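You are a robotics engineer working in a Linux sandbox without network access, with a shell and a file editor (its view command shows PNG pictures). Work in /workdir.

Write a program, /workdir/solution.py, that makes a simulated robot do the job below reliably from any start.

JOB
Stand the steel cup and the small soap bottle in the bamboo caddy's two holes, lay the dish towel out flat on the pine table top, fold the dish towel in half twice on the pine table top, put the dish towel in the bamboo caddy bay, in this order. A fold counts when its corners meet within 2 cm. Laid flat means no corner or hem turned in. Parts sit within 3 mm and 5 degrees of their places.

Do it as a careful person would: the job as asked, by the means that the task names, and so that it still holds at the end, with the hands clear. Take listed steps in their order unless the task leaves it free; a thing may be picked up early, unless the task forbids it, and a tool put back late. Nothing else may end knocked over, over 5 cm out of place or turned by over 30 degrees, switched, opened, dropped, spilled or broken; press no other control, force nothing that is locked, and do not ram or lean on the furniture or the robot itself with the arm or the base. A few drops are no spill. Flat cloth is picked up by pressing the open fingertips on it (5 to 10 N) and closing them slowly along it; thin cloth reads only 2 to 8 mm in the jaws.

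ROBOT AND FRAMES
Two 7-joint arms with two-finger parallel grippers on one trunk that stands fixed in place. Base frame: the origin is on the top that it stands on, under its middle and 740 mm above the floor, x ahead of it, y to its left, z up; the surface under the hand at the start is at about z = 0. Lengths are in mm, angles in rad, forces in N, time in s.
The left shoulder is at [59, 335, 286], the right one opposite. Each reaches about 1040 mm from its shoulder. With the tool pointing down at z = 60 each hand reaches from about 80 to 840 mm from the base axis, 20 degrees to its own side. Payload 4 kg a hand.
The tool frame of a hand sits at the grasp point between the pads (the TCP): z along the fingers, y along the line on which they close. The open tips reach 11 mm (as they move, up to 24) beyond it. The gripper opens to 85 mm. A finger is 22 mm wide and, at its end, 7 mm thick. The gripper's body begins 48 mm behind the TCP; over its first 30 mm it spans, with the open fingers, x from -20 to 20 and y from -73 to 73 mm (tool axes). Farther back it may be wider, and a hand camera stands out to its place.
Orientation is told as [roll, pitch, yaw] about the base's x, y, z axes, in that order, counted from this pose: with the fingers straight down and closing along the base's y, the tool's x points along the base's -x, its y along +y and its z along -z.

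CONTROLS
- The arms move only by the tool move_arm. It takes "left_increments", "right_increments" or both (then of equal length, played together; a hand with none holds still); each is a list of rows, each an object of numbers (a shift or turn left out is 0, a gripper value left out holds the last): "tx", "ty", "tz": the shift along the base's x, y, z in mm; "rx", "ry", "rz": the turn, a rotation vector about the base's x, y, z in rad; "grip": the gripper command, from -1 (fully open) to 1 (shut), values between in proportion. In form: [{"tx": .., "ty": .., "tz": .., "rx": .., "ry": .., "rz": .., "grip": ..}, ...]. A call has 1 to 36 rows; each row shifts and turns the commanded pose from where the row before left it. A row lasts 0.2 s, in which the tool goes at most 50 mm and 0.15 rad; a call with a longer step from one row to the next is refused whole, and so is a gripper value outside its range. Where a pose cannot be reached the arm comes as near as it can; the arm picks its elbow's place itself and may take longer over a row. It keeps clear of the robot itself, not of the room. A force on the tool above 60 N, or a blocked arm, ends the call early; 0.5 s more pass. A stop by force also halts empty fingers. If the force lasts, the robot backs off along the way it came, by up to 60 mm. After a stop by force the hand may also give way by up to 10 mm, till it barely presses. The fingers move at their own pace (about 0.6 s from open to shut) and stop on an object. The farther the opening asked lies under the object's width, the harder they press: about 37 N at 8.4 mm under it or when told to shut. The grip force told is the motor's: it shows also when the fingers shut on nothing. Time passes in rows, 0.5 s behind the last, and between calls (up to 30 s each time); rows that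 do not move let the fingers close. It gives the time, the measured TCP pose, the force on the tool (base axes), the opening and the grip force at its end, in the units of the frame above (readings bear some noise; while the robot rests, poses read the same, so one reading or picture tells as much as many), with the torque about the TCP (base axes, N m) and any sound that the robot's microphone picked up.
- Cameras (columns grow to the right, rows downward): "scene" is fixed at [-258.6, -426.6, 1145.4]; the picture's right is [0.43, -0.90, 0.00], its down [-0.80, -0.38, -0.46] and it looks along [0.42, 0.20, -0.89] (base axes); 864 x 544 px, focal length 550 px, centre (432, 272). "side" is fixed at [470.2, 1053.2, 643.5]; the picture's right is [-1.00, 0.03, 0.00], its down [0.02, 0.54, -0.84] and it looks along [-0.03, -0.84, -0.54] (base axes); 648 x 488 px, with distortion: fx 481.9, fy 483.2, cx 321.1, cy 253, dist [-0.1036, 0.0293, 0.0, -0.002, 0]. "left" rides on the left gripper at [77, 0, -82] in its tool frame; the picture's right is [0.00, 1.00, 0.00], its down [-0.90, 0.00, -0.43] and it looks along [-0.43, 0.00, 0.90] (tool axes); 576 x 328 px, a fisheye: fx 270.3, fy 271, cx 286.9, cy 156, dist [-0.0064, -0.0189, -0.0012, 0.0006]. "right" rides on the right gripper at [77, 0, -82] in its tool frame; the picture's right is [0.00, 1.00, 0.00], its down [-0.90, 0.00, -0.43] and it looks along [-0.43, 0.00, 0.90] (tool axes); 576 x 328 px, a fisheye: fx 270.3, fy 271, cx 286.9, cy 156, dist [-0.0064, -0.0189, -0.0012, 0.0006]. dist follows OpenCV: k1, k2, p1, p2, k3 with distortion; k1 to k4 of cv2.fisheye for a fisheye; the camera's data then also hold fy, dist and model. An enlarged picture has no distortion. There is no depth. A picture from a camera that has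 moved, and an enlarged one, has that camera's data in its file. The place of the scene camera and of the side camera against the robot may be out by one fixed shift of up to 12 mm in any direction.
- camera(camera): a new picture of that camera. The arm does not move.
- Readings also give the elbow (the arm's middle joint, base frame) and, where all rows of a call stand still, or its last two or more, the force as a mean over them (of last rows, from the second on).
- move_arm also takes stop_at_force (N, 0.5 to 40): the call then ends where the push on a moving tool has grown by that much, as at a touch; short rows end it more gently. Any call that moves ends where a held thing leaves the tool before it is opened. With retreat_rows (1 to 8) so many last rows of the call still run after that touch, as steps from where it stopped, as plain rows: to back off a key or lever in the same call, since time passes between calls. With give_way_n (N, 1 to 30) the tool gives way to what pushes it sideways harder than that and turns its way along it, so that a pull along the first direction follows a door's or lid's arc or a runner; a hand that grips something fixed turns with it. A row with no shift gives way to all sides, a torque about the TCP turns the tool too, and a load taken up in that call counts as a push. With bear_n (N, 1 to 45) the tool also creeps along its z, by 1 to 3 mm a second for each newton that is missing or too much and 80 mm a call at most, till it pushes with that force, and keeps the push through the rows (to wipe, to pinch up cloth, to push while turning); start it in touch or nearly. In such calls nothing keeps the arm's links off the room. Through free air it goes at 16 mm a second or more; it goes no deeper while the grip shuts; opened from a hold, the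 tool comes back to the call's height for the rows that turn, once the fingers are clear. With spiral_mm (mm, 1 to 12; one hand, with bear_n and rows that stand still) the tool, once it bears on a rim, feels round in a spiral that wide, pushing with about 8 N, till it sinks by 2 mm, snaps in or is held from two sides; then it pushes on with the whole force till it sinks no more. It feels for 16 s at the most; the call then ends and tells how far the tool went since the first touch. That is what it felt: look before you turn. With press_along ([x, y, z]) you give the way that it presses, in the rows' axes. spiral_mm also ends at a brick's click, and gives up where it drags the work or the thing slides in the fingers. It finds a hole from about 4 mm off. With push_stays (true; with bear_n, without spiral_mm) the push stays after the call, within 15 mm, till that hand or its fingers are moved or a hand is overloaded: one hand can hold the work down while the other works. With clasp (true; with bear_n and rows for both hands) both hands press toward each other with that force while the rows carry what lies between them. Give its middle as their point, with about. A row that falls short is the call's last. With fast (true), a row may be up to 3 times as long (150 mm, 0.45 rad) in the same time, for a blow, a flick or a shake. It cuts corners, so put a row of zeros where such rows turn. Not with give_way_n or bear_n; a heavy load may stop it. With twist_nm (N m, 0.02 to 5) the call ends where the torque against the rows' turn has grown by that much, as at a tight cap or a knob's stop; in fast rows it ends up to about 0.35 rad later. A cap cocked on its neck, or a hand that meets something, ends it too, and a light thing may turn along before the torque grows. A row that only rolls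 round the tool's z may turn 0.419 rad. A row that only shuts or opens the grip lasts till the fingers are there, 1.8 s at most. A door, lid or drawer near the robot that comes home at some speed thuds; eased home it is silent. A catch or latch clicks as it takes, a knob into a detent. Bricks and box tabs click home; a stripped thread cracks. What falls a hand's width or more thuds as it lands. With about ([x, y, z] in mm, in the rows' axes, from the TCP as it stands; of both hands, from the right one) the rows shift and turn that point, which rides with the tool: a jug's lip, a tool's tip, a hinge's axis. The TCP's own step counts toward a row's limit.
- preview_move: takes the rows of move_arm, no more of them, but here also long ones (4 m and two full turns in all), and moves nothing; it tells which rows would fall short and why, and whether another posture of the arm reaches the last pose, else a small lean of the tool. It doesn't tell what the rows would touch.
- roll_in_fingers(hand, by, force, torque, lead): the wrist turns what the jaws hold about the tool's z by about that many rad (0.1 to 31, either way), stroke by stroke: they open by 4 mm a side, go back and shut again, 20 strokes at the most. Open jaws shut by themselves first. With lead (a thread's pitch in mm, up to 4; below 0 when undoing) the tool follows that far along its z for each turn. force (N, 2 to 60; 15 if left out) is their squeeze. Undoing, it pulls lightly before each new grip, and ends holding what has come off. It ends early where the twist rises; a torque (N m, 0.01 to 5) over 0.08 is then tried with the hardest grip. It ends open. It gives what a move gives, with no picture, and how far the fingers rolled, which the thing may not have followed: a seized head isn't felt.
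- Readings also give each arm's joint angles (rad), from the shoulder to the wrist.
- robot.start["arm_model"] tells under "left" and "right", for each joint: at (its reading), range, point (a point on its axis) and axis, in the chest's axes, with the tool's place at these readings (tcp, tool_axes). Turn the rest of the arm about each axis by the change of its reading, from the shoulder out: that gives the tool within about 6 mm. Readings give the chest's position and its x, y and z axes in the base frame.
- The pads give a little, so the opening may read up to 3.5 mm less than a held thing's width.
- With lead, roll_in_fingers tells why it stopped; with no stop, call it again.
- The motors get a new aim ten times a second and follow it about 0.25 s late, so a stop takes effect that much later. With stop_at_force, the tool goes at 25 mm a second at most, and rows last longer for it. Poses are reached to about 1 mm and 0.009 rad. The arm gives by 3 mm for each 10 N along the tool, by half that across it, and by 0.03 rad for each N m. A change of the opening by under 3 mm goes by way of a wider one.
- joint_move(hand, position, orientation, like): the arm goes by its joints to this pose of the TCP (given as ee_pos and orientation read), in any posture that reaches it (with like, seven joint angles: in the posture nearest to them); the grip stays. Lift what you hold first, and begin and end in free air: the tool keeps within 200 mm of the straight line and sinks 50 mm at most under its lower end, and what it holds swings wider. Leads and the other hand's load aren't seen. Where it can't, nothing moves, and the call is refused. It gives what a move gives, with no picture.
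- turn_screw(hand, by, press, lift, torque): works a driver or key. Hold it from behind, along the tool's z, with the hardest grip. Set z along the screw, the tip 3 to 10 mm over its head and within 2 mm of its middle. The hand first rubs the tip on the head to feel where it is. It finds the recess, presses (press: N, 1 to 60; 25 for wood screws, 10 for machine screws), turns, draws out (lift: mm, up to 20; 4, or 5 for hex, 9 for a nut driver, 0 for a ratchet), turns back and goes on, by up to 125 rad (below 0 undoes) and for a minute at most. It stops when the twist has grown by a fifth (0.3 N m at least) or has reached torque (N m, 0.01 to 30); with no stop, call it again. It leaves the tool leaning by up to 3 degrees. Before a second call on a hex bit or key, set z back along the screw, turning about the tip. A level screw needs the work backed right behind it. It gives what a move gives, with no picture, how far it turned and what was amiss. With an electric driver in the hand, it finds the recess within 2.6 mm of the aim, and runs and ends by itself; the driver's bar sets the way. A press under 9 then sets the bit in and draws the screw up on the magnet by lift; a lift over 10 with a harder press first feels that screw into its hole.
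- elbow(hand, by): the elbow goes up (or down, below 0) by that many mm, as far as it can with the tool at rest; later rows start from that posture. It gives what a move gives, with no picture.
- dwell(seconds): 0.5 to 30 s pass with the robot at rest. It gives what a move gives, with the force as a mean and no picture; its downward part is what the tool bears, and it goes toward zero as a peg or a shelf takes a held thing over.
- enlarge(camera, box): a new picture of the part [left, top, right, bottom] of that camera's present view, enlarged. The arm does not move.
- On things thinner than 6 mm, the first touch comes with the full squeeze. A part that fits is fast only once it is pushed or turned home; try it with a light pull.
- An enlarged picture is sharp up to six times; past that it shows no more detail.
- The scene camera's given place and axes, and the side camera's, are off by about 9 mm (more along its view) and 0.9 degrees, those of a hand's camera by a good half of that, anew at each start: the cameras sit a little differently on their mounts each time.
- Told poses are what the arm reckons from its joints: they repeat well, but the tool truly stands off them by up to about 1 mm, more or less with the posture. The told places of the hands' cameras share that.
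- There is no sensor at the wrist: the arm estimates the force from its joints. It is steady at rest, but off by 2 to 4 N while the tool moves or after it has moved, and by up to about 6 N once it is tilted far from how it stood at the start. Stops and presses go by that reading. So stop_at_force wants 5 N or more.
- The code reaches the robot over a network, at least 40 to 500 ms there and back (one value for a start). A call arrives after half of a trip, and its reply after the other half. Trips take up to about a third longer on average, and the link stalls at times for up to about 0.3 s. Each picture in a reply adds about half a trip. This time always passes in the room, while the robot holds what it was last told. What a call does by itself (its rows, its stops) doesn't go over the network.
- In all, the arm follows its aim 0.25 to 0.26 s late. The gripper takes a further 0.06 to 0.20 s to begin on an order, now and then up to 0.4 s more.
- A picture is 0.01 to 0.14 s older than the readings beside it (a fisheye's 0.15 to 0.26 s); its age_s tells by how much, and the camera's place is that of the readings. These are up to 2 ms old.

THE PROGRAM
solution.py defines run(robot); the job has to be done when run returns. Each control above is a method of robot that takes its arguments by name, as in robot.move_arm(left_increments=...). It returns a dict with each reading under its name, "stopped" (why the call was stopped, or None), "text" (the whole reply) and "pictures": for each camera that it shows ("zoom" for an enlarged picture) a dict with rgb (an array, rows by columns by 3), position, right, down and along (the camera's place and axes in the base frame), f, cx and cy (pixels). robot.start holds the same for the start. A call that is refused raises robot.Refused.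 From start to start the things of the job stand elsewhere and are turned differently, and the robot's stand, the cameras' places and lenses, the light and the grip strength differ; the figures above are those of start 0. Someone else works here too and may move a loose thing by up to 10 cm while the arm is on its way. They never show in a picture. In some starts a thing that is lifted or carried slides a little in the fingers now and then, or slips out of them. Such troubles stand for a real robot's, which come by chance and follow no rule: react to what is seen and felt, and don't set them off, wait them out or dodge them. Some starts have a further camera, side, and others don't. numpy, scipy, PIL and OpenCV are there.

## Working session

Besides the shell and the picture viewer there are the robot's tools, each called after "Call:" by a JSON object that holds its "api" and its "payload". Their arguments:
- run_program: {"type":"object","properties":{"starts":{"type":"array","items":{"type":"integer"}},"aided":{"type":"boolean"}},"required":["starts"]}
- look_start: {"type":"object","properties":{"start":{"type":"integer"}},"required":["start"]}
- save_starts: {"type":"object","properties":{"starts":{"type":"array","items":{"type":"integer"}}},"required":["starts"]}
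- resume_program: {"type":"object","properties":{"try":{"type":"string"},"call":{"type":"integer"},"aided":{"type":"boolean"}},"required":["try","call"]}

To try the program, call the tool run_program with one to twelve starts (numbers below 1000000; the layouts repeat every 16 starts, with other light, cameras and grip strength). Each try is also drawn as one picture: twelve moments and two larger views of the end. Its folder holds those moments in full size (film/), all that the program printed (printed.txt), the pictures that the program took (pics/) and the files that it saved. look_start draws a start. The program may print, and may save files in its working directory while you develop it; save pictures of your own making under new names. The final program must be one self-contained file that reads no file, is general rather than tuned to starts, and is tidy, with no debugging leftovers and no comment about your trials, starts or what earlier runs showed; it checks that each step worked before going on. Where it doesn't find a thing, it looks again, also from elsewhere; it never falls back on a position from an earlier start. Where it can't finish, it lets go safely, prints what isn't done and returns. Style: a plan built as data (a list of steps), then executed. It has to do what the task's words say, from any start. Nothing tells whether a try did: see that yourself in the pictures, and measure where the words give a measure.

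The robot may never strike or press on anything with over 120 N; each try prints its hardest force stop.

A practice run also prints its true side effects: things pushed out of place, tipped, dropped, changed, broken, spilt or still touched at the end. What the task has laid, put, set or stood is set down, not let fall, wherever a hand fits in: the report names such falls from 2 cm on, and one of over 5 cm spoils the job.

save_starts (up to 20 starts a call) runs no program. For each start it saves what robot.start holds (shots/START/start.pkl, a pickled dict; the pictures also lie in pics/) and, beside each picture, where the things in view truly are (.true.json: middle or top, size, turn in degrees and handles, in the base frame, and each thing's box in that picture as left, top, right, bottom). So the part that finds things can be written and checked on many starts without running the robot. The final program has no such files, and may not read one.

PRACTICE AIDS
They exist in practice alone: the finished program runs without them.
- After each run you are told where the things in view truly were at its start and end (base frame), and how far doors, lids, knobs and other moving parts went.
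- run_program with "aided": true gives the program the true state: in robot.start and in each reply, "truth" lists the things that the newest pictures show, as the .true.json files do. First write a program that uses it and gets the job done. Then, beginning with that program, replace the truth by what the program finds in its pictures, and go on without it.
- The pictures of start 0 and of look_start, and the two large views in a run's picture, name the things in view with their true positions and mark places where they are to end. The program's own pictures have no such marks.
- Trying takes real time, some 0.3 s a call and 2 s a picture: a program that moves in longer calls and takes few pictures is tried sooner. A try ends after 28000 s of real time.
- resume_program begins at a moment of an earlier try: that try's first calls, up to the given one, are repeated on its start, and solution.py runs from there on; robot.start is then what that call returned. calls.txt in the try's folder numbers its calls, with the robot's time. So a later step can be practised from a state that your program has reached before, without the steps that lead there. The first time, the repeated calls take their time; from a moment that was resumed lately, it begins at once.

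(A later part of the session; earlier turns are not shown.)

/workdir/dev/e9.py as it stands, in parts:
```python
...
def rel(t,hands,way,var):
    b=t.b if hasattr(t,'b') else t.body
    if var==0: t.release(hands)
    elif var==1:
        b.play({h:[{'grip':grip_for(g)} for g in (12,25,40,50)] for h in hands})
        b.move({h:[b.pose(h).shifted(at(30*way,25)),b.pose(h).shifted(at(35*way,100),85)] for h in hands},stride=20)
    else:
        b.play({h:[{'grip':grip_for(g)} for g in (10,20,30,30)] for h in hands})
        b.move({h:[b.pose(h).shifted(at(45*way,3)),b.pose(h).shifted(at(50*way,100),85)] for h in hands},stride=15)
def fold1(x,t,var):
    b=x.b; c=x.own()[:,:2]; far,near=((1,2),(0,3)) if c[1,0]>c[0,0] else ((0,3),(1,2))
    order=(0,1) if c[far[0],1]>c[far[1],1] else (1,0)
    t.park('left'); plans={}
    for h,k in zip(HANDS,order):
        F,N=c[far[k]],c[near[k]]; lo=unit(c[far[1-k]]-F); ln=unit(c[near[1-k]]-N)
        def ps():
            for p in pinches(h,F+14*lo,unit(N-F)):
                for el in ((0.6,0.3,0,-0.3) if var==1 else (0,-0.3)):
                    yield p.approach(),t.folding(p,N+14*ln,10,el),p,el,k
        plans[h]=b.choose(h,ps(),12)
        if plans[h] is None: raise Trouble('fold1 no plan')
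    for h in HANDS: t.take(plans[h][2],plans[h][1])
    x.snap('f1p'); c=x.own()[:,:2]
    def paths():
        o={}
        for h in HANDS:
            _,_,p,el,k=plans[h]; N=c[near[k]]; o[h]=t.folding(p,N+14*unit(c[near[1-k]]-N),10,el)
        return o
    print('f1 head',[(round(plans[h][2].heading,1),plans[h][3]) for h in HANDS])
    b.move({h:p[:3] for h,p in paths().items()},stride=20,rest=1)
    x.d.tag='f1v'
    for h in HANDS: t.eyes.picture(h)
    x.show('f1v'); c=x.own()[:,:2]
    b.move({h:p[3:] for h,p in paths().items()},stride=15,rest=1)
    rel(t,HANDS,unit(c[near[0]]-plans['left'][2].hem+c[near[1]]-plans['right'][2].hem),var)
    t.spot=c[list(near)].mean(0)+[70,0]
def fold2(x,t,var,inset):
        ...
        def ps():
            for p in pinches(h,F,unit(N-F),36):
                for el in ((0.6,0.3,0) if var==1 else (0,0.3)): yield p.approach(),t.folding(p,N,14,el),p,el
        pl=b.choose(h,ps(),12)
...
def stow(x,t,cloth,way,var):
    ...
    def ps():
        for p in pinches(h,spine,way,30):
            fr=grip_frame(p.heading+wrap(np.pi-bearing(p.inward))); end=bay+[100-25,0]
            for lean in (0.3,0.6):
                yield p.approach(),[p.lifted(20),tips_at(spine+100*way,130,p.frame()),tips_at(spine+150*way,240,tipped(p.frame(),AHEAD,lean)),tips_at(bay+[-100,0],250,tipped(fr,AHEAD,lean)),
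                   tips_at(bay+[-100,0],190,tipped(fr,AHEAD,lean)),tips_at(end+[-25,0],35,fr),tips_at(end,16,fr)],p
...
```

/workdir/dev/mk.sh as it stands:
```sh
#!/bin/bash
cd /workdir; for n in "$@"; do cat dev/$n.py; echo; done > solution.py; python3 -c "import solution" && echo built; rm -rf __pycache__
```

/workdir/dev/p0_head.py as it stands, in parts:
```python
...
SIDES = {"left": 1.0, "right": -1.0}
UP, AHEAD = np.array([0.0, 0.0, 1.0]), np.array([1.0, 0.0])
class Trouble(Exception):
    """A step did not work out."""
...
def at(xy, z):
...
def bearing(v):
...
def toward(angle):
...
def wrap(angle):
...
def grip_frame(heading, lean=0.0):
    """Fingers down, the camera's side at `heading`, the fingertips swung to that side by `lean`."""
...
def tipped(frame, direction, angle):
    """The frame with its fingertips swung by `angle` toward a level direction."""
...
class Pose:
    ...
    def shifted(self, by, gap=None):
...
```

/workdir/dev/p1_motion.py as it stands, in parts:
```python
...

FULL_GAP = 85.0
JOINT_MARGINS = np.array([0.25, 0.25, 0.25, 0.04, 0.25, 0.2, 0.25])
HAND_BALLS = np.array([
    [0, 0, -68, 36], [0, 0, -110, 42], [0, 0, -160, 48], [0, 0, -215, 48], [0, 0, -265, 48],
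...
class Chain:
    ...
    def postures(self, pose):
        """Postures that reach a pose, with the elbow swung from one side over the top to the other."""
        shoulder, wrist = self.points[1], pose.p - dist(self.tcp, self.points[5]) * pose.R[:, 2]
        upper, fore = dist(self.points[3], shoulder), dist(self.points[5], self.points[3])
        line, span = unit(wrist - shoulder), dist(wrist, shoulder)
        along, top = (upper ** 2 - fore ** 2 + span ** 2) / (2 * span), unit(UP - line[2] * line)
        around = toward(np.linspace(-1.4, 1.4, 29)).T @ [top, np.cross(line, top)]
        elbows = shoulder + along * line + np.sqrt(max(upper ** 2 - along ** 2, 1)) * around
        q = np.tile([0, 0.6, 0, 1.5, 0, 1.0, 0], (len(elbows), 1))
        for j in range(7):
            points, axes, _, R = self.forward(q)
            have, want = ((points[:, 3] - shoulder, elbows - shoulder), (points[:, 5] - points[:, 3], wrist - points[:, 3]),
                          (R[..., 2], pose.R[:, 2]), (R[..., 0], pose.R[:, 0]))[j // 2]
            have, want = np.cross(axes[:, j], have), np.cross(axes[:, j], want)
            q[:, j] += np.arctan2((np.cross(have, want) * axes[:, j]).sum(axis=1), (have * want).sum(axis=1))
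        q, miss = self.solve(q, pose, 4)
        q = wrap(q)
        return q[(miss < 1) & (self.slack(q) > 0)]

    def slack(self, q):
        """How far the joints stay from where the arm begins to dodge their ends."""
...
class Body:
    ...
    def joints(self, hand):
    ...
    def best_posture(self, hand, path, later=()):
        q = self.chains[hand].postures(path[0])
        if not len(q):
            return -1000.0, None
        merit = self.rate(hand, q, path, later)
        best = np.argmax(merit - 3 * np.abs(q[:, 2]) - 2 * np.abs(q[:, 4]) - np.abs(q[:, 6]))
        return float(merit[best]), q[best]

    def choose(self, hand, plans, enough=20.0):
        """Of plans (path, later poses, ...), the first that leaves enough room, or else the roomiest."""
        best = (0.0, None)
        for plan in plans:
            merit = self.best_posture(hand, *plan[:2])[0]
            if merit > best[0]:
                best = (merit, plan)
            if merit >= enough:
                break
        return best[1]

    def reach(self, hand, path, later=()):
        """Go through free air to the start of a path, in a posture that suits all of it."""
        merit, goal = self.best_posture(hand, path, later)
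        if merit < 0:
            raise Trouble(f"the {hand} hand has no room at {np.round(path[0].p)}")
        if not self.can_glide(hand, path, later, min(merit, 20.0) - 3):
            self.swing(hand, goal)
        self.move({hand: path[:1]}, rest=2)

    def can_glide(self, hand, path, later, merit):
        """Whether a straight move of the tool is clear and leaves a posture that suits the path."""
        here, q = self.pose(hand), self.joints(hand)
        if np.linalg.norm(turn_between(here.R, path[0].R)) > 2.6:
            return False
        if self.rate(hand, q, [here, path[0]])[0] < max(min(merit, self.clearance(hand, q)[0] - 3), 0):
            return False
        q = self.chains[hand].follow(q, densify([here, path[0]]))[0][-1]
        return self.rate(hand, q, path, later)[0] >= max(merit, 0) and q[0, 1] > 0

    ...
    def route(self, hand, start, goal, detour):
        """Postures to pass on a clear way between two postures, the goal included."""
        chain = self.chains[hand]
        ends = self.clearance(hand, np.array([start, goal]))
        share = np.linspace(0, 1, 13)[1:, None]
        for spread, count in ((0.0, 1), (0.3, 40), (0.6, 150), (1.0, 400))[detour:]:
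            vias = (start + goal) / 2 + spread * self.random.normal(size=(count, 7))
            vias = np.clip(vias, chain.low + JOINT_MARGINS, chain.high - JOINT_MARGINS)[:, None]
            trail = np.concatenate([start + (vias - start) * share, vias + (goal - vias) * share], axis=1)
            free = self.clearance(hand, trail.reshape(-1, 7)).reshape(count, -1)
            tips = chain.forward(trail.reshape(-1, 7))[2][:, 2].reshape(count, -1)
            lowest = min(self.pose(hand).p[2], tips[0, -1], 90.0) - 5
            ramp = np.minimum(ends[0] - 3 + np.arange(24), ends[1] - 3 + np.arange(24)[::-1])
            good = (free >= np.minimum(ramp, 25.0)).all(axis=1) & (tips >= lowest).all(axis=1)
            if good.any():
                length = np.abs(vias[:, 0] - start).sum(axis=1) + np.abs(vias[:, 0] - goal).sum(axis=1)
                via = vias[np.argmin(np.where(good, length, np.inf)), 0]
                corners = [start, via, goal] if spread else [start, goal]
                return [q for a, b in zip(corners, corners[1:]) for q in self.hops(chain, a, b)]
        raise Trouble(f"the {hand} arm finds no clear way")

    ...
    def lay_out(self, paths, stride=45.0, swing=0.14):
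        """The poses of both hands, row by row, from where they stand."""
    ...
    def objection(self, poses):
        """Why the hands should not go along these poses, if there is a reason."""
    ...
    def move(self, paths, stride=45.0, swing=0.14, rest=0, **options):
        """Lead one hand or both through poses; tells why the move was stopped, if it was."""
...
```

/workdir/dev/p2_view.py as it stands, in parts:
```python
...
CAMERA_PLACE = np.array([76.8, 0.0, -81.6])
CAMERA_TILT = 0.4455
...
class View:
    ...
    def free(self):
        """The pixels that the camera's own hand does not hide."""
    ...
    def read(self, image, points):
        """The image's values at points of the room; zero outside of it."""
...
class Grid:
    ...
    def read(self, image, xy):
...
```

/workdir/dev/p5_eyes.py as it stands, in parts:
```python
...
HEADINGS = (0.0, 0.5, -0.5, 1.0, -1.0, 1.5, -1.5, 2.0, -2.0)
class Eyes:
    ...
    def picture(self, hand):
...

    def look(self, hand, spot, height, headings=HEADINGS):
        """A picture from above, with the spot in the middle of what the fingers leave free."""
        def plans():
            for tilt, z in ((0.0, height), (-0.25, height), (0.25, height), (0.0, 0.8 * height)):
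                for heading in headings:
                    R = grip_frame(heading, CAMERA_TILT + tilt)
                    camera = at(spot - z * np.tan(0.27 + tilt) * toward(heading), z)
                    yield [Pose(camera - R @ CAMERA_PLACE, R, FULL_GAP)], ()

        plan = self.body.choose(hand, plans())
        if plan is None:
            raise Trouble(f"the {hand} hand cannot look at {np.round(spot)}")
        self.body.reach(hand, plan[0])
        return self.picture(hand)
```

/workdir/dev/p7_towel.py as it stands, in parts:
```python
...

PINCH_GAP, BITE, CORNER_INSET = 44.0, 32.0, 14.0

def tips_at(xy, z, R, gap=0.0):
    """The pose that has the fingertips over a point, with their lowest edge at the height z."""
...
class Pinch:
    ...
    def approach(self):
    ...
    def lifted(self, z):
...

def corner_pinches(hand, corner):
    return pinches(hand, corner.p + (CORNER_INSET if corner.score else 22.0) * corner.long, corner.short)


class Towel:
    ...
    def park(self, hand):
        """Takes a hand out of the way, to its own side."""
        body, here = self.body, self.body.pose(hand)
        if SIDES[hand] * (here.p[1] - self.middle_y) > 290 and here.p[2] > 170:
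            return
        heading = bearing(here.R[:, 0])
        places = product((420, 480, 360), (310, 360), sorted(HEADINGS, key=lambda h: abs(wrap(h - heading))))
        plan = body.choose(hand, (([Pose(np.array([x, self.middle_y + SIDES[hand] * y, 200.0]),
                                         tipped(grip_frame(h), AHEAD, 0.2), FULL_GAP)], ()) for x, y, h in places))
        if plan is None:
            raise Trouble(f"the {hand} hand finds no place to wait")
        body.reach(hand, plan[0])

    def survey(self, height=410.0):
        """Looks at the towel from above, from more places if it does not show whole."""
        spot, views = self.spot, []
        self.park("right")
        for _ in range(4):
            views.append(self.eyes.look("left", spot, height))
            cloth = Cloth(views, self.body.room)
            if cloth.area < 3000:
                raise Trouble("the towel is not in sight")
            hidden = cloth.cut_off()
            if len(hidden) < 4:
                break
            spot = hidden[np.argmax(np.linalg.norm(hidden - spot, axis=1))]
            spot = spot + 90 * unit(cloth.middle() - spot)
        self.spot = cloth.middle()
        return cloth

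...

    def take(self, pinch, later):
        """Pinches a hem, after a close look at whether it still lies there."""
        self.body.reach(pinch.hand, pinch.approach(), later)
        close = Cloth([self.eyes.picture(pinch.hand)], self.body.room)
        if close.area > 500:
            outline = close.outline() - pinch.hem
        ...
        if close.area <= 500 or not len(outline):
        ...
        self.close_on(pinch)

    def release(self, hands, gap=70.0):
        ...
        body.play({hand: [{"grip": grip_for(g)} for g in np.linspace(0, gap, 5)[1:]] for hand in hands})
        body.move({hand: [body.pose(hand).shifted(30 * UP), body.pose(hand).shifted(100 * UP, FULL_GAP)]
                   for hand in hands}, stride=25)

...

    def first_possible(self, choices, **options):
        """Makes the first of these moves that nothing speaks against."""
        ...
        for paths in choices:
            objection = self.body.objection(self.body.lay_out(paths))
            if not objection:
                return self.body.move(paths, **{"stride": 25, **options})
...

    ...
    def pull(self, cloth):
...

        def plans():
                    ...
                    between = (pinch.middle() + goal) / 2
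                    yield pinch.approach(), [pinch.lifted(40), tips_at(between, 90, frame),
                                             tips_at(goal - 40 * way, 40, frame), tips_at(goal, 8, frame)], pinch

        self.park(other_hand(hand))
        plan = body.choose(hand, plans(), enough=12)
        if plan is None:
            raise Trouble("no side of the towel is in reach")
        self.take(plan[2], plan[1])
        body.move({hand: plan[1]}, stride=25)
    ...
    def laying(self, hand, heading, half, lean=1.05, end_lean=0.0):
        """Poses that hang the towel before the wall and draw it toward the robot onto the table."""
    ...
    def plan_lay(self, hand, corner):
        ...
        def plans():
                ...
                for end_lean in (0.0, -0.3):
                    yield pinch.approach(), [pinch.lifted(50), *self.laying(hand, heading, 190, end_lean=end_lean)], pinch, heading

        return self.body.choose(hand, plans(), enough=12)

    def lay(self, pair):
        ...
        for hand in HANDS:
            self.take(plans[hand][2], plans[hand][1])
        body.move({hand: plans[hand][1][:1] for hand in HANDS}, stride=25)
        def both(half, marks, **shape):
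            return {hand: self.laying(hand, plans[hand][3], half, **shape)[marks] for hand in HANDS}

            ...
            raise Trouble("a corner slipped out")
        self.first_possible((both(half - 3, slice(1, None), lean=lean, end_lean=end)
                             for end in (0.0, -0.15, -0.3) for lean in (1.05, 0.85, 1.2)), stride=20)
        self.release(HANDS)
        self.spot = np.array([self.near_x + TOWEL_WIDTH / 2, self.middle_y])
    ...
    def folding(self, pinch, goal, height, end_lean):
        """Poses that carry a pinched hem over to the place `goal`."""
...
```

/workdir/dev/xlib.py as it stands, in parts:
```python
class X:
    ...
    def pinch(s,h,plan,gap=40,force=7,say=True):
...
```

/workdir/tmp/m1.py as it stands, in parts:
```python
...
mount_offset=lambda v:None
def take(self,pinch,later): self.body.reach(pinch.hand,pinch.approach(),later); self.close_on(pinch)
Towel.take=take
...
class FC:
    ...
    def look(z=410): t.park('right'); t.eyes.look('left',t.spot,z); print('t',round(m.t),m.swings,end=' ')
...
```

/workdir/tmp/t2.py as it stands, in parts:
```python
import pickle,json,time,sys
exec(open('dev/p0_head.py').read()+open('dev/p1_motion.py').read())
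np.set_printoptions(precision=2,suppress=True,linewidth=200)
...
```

```bash
cd /workdir; python3 - <<'E'
s=open('dev/p1_motion.py').read()
s=s.replace("""        q = wrap(q)
        return q[(miss < 1) & (self.slack(q) > 0)]
""","""        q = wrap(np.r_[q[miss < 1], q[miss < 1] * [1, -1, 1, 1, 1, 1, 1] + [np.pi, 0, np.pi, 0, 0, 0, 0]])
        return q[(self.slack(q) > 0) & (np.abs(q[:, 2]) < MOST_TWIST)]
""")
s=s.replace("FULL_GAP = 85.0\n","FULL_GAP = 85.0\nMOST_TWIST = 1.9\n")
s=s.replace("and q[0, 1] > 0","and abs(q[0, 2]) < MOST_TWIST")
s=s.replace("""        best = np.argmax(merit - 3 * np.abs(q[:, 2]) - 2 * np.abs(q[:, 4]) - np.abs(q[:, 6]))
""","""        best = np.argmax(merit - 2 * np.abs(q[:, 2]) - 2 * np.abs(q - self.joints(hand)).sum(axis=1))
""")
s=s.replace("""        return best[1]

""","""        return best[1]

    def go_to_any(self, hand, poses):
        \"\"\"Go to one of these poses, if possible to one of the first few by a straight move; False if to none.\"\"\"
        poses = list(poses)
        for pose in poses[:12]:
            if self.can_glide(hand, [pose], (), 12.0):
                self.move({hand: [pose]}, rest=2)
                return True
        plan = self.choose(hand, (([pose], ()) for pose in poses))
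        if plan:
            self.reach(hand, *plan)
        return plan is not None

""")
s=s.replace("""        for spread, count in ((0.0, 1), (0.3, 40), (0.6, 150), (1.0, 400))[detour:]:
""","""        for spread, count, margin in ((0, 1, 20), (0.3, 40, 20), (0.6, 150, 20), (0.2, 60, 5), (0.5, 300, 5),
                                      (1.0, 600, 5), (0.3, 300, 0))[detour:]:
""")
s=s.replace("np.minimum(ramp, 25.0)","np.minimum(ramp, margin)")
open('dev/p1_motion.py','w').write(s)
s=open('dev/p5_eyes.py').read()
a=s.index("    def look(self")
s=s[:a]+'''    def look(self, hand, spot, height, headings=HEADINGS):
        """A picture from above, with the spot in the middle of what the fingers leave free."""
        def poses():
            for tilt, z in ((0.0, height), (-0.25, height), (0.25, height), (0.0, 0.8 * height)):
                for heading in headings:
                    R = grip_frame(heading, CAMERA_TILT + tilt)
                    camera = at(spot - z * np.tan(0.29 + tilt) * toward(heading), z)
                    yield Pose(camera - R @ CAMERA_PLACE, R, FULL_GAP)

        if not self.body.go_to_any(hand, poses()):
            raise Trouble(f"the {hand} hand cannot look at {np.round(spot)}")
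        return self.picture(hand)
'''
open('dev/p5_eyes.py','w').write(s)
s=open('dev/p7_towel.py').read()
a=s.index("        heading = bearing(here.R[:, 0])"); b=s.index("    def survey(")
s=s[:a]+'''        headings = sorted(HEADINGS, key=lambda h: abs(wrap(h - bearing(here.R[:, 0]))))
        if not body.go_to_any(hand, (Pose(np.array([x, self.middle_y + SIDES[hand] * y, 180.0]),
                                          tipped(grip_frame(heading), AHEAD, 0.2), FULL_GAP)
                                     for heading, y, x in product(headings, (310, 360), (460, 400, 520)))):
            raise Trouble(f"the {hand} hand finds no place to wait")

'''+s[b:]
s=s.replace("and here.p[2] > 170:","and here.p[2] > 150:")
s=s.replace("""    def take(self, pinch, later):
        \"\"\"Pinches a hem, after a close look at whether it still lies there.\"\"\"
        self.body.reach(pinch.hand, pinch.approach(), later)
""","""    def plan(self, hand, ways):
        \"\"\"Of the ways (pinch, poses after it, ...), the first with room for the arm; None if there is none.\"\"\"
        plan = self.body.choose(hand, ((way[0].approach(), with_rise(way[1]), way) for way in ways), enough=12)
        return plan and plan[2]

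    def take(self, pinch, later, *_):
        \"\"\"Pinches a hem, after a close look at whether it still lies there.\"\"\"
        self.body.reach(pinch.hand, pinch.approach(), with_rise(later))
""")
s=s.replace("body.pose(hand).shifted(100 * UP, FULL_GAP)]","body.pose(hand).shifted(RISE * UP, FULL_GAP)]")
s=s.replace("PINCH_GAP, BITE, CORNER_INSET = 44.0, 32.0, 14.0","PINCH_GAP, BITE, CORNER_INSET, RISE = 44.0, 32.0, 14.0, 70.0")
s=s.replace("def corner_pinches(","def with_rise(poses):\n    return [*poses, poses[-1].shifted(RISE * UP, FULL_GAP)]\n\n\ndef corner_pinches(")
s=s.replace("""                    yield pinch.approach(), [pinch.lifted(40), tips_at(between, 90, frame),
                                             tips_at(goal - 40 * way, 40, frame), tips_at(goal, 8, frame)], pinch
""","""                    yield pinch, [pinch.lifted(40), tips_at(between, 90, frame),
                                  tips_at(goal - 40 * way, 40, frame), tips_at(goal, 8, frame)]
""")
s=s.replace("plan = body.choose(hand, plans(), enough=12)","plan = self.plan(hand, plans())").replace("self.take(plan[2], plan[1])","self.take(*plan)")
s=s.replace("yield pinch.approach(), [pinch.lifted(50), *self.laying(hand, heading, 190, end_lean=end_lean)], pinch, heading","yield pinch, [pinch.lifted(50), *self.laying(hand, heading, 190, end_lean=end_lean)], heading")
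s=s.replace("return self.body.choose(hand, plans(), enough=12)","return self.plan(hand, plans())").replace("self.take(plans[hand][2], plans[hand][1])","self.take(*plans[hand])").replace("plans[hand][3]","plans[hand][2]")
s=s.replace("""        self.first_possible((both(half - 3, slice(1, None), lean=lean, end_lean=end)
                             for end in (0.0, -0.15, -0.3) for lean in (1.05, 0.85, 1.2)), stride=20)
""","""        self.first_possible((both(half - 3, slice(1, None), lean=lean, end_lean=end)
                             for end in (0.0, -0.15, -0.3) for lean in (1.05, 0.85, 1.2)), rising=True, stride=20)
""")
s=s.replace("def first_possible(self, choices, **options):","def first_possible(self, choices, rising=False, **options):")
s=s.replace("objection = self.body.objection(self.body.lay_out(paths))","objection = self.body.objection(self.body.lay_out(\n                {hand: with_rise(path) if rising else path for hand, path in paths.items()}))")
open('dev/p7_towel.py','w').write(s)
s=open('dev/e9.py').read()
s=s.replace("yield p.approach(),t.folding(p,N+14*ln,10,el),p,el,k","yield p,t.folding(p,N+14*ln,10,el),p,el,k").replace("yield p.approach(),t.folding(p,N,14,el),p,el","yield p,t.folding(p,N,14,el),p,el").replace("yield p.approach(),[p.lifted(20)","yield p,[p.lifted(20)").replace("b.choose(h,ps(),12)","t.plan(h,ps())").replace("way,100),85)","way,70),85)")
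open('dev/e9.py','w').write(s)
E
sed -i 's/def take(self,pinch,later): self.body.reach(pinch.hand,pinch.approach(),later)/def take(self,pinch,later,*_): self.body.reach(pinch.hand,pinch.approach(),with_rise(later))/' tmp/m1.py
dev/mk.sh p0_head p1_motion p2_view p3_find p4_cloth p5_eyes p7_towel devlib xlib e9; python3 tmp/m1.py 0 4 7 13 12 1 9 | sed 's/np.float64//g' | tr '\n' ' ' | sed 's/==/\n==/g'
```

```text
built
 
== 0 [348. -25.   0.] 310.0 18.0 t 15 3 [r 0.55 2.0] t 51 7 [l 0 2.0] [r 0 2.0] taut 382 True t 114 13 [l 0 2.0] [r 0 2.0] taut 382 True t 177 19 [l 0 2.0] [r 0 2.0] f1 head [((1.6), 0), ((-1.6), 0)] t 214 20 [r 0 2.0] f2 right -3.1 0 [380. 218.] t 250 22 [r 0 2.0] bay [ 444. -345.] t 283.20000000000016 23 cpu 2.297621011734009  
== 4 [298.  75.   0.] 308.0 118.0 t 15 3 [r 0.3 2.0] t 44 5 [l 0 2.0] [r 0 2.0] taut 382 True t 93 7 [l 0 2.0] [r 0 2.0] taut 382 True t 141 9 [l 0 2.0] [r 0 2.0] f1 head [((1.6), -0.3), ((-1.6), 0.6)] TROUBLE the right arm would touch something near [294. -68.  73.]  
== 7 [248. -25.   0.] 258.0 18.0 t 3 0 [r 0 2.0] t 66 11 [l 0 2.0] [r 0 2.0] taut 382 True t 141 21 [l 0 2.0] [r 0 2.0] taut 382 True t 213 30 [l 0 2.0] [r 0 2.0] f1 head [((-1.6), 0), ((-1.6), 0)] t 288 41 [r 0 2.0] f2 right 0.0 0.3 [328. 218.] t 340 48    right merit -28 miss 2.0 room -28 at [ 419. -345.  110.] ball 3 [ 237. -484.  635.] slack -20 j4 at [ 237. -345.  215.] mast 233 other 209 q0 [-0.1  1.2 -1.2  1.5  0.6  1.3  1.7]   right merit -30 miss 1.7 room -30 at [ 315. -156.  267.] ball 3 [ 262. -460.  632.] slack -20 j4 at [ 237. -345.  215.] mast 263 other 183 q0 [ 0.1  1.2 -1.2  1.3  0.6  1.5 -1.2] TROUBLE stow no plan  
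== 13 [ 298. -175.    0.] 308.0 0.0 t 17 4 [r 0 2.0] t 56 8 [l 0 2.0] [r 0 2.0] taut 382 True t 116 14 [l 0 2.0] [r 0 2.0] taut 382 True t 174 19 [l 0 2.0] [r 0 2.0] f1 head [((1.6), 0), ((-1.6), 0)] t 223 23 [r 0 2.0] f2 right -3.1 0.6 [378. 200.] t 274 29 [r 0 2.0] bay [ 394. -495.] t 320.6000000000003 33 cpu 3.2293434143066406  
== 12 [348.  75.   0.] 310.0 118.0 t 15 3 [r 0.55 2.0] t 38 3 [l 0 2.0] [r 0 2.0] taut 382 True t 87 5 [l 0 2.0] [r 0 2.0] taut 382 True t 131 6 [l 0 2.0] [r 0 2.0] f1 head [((1.6), 0), ((-1.6), 0)] t 168 7 [r 0 2.0] f2 right 0.0 0 [380. 318.] t 198 7 [r 0 2.0] bay [ 444. -245.] t 233.00000000000003 8 cpu 2.121347427368164  
== 1 [ 348. -125.    0.] 310.0 0.0 t 9 2 [r 0.3 2.0] t 46 6 [l 0 2.0] [r 0 2.0] taut 382 True t 102 11 [l 0 2.0] [r 0 2.0] taut 382 True t 154 14 [l 0 2.0] [r 0 2.0] f1 head [((1.6), 0), ((-1.6), 0)] t 191 15 [r 0 2.0] f2 right -3.1 0.6 [380. 200.] t 227 17 [r 0 2.0] bay [ 444. -445.] t 265.6000000000002 19 cpu 2.13932204246521  
== 9 [ 298. -175.    0.] 308.0 0.0 t 13 3 [r -0.25 2.0] t 60 9 [l 0 2.0] [r 0 2.0] taut 382 True t 144 21 [l 0 2.0] [r 0 2.0] taut 382 True t 206 27 [l 0 2.0] [r 0 2.0] f1 head [((1.6), 0), ((-1.6), 0)] t 263 33 [r 0 2.0] f2 right -3.1 0 [378. 200.] t 313 39 [r 0 2.0] bay [ 394. -495.] t 351.80000000000024 41 cpu 4.4063990116119385 
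```

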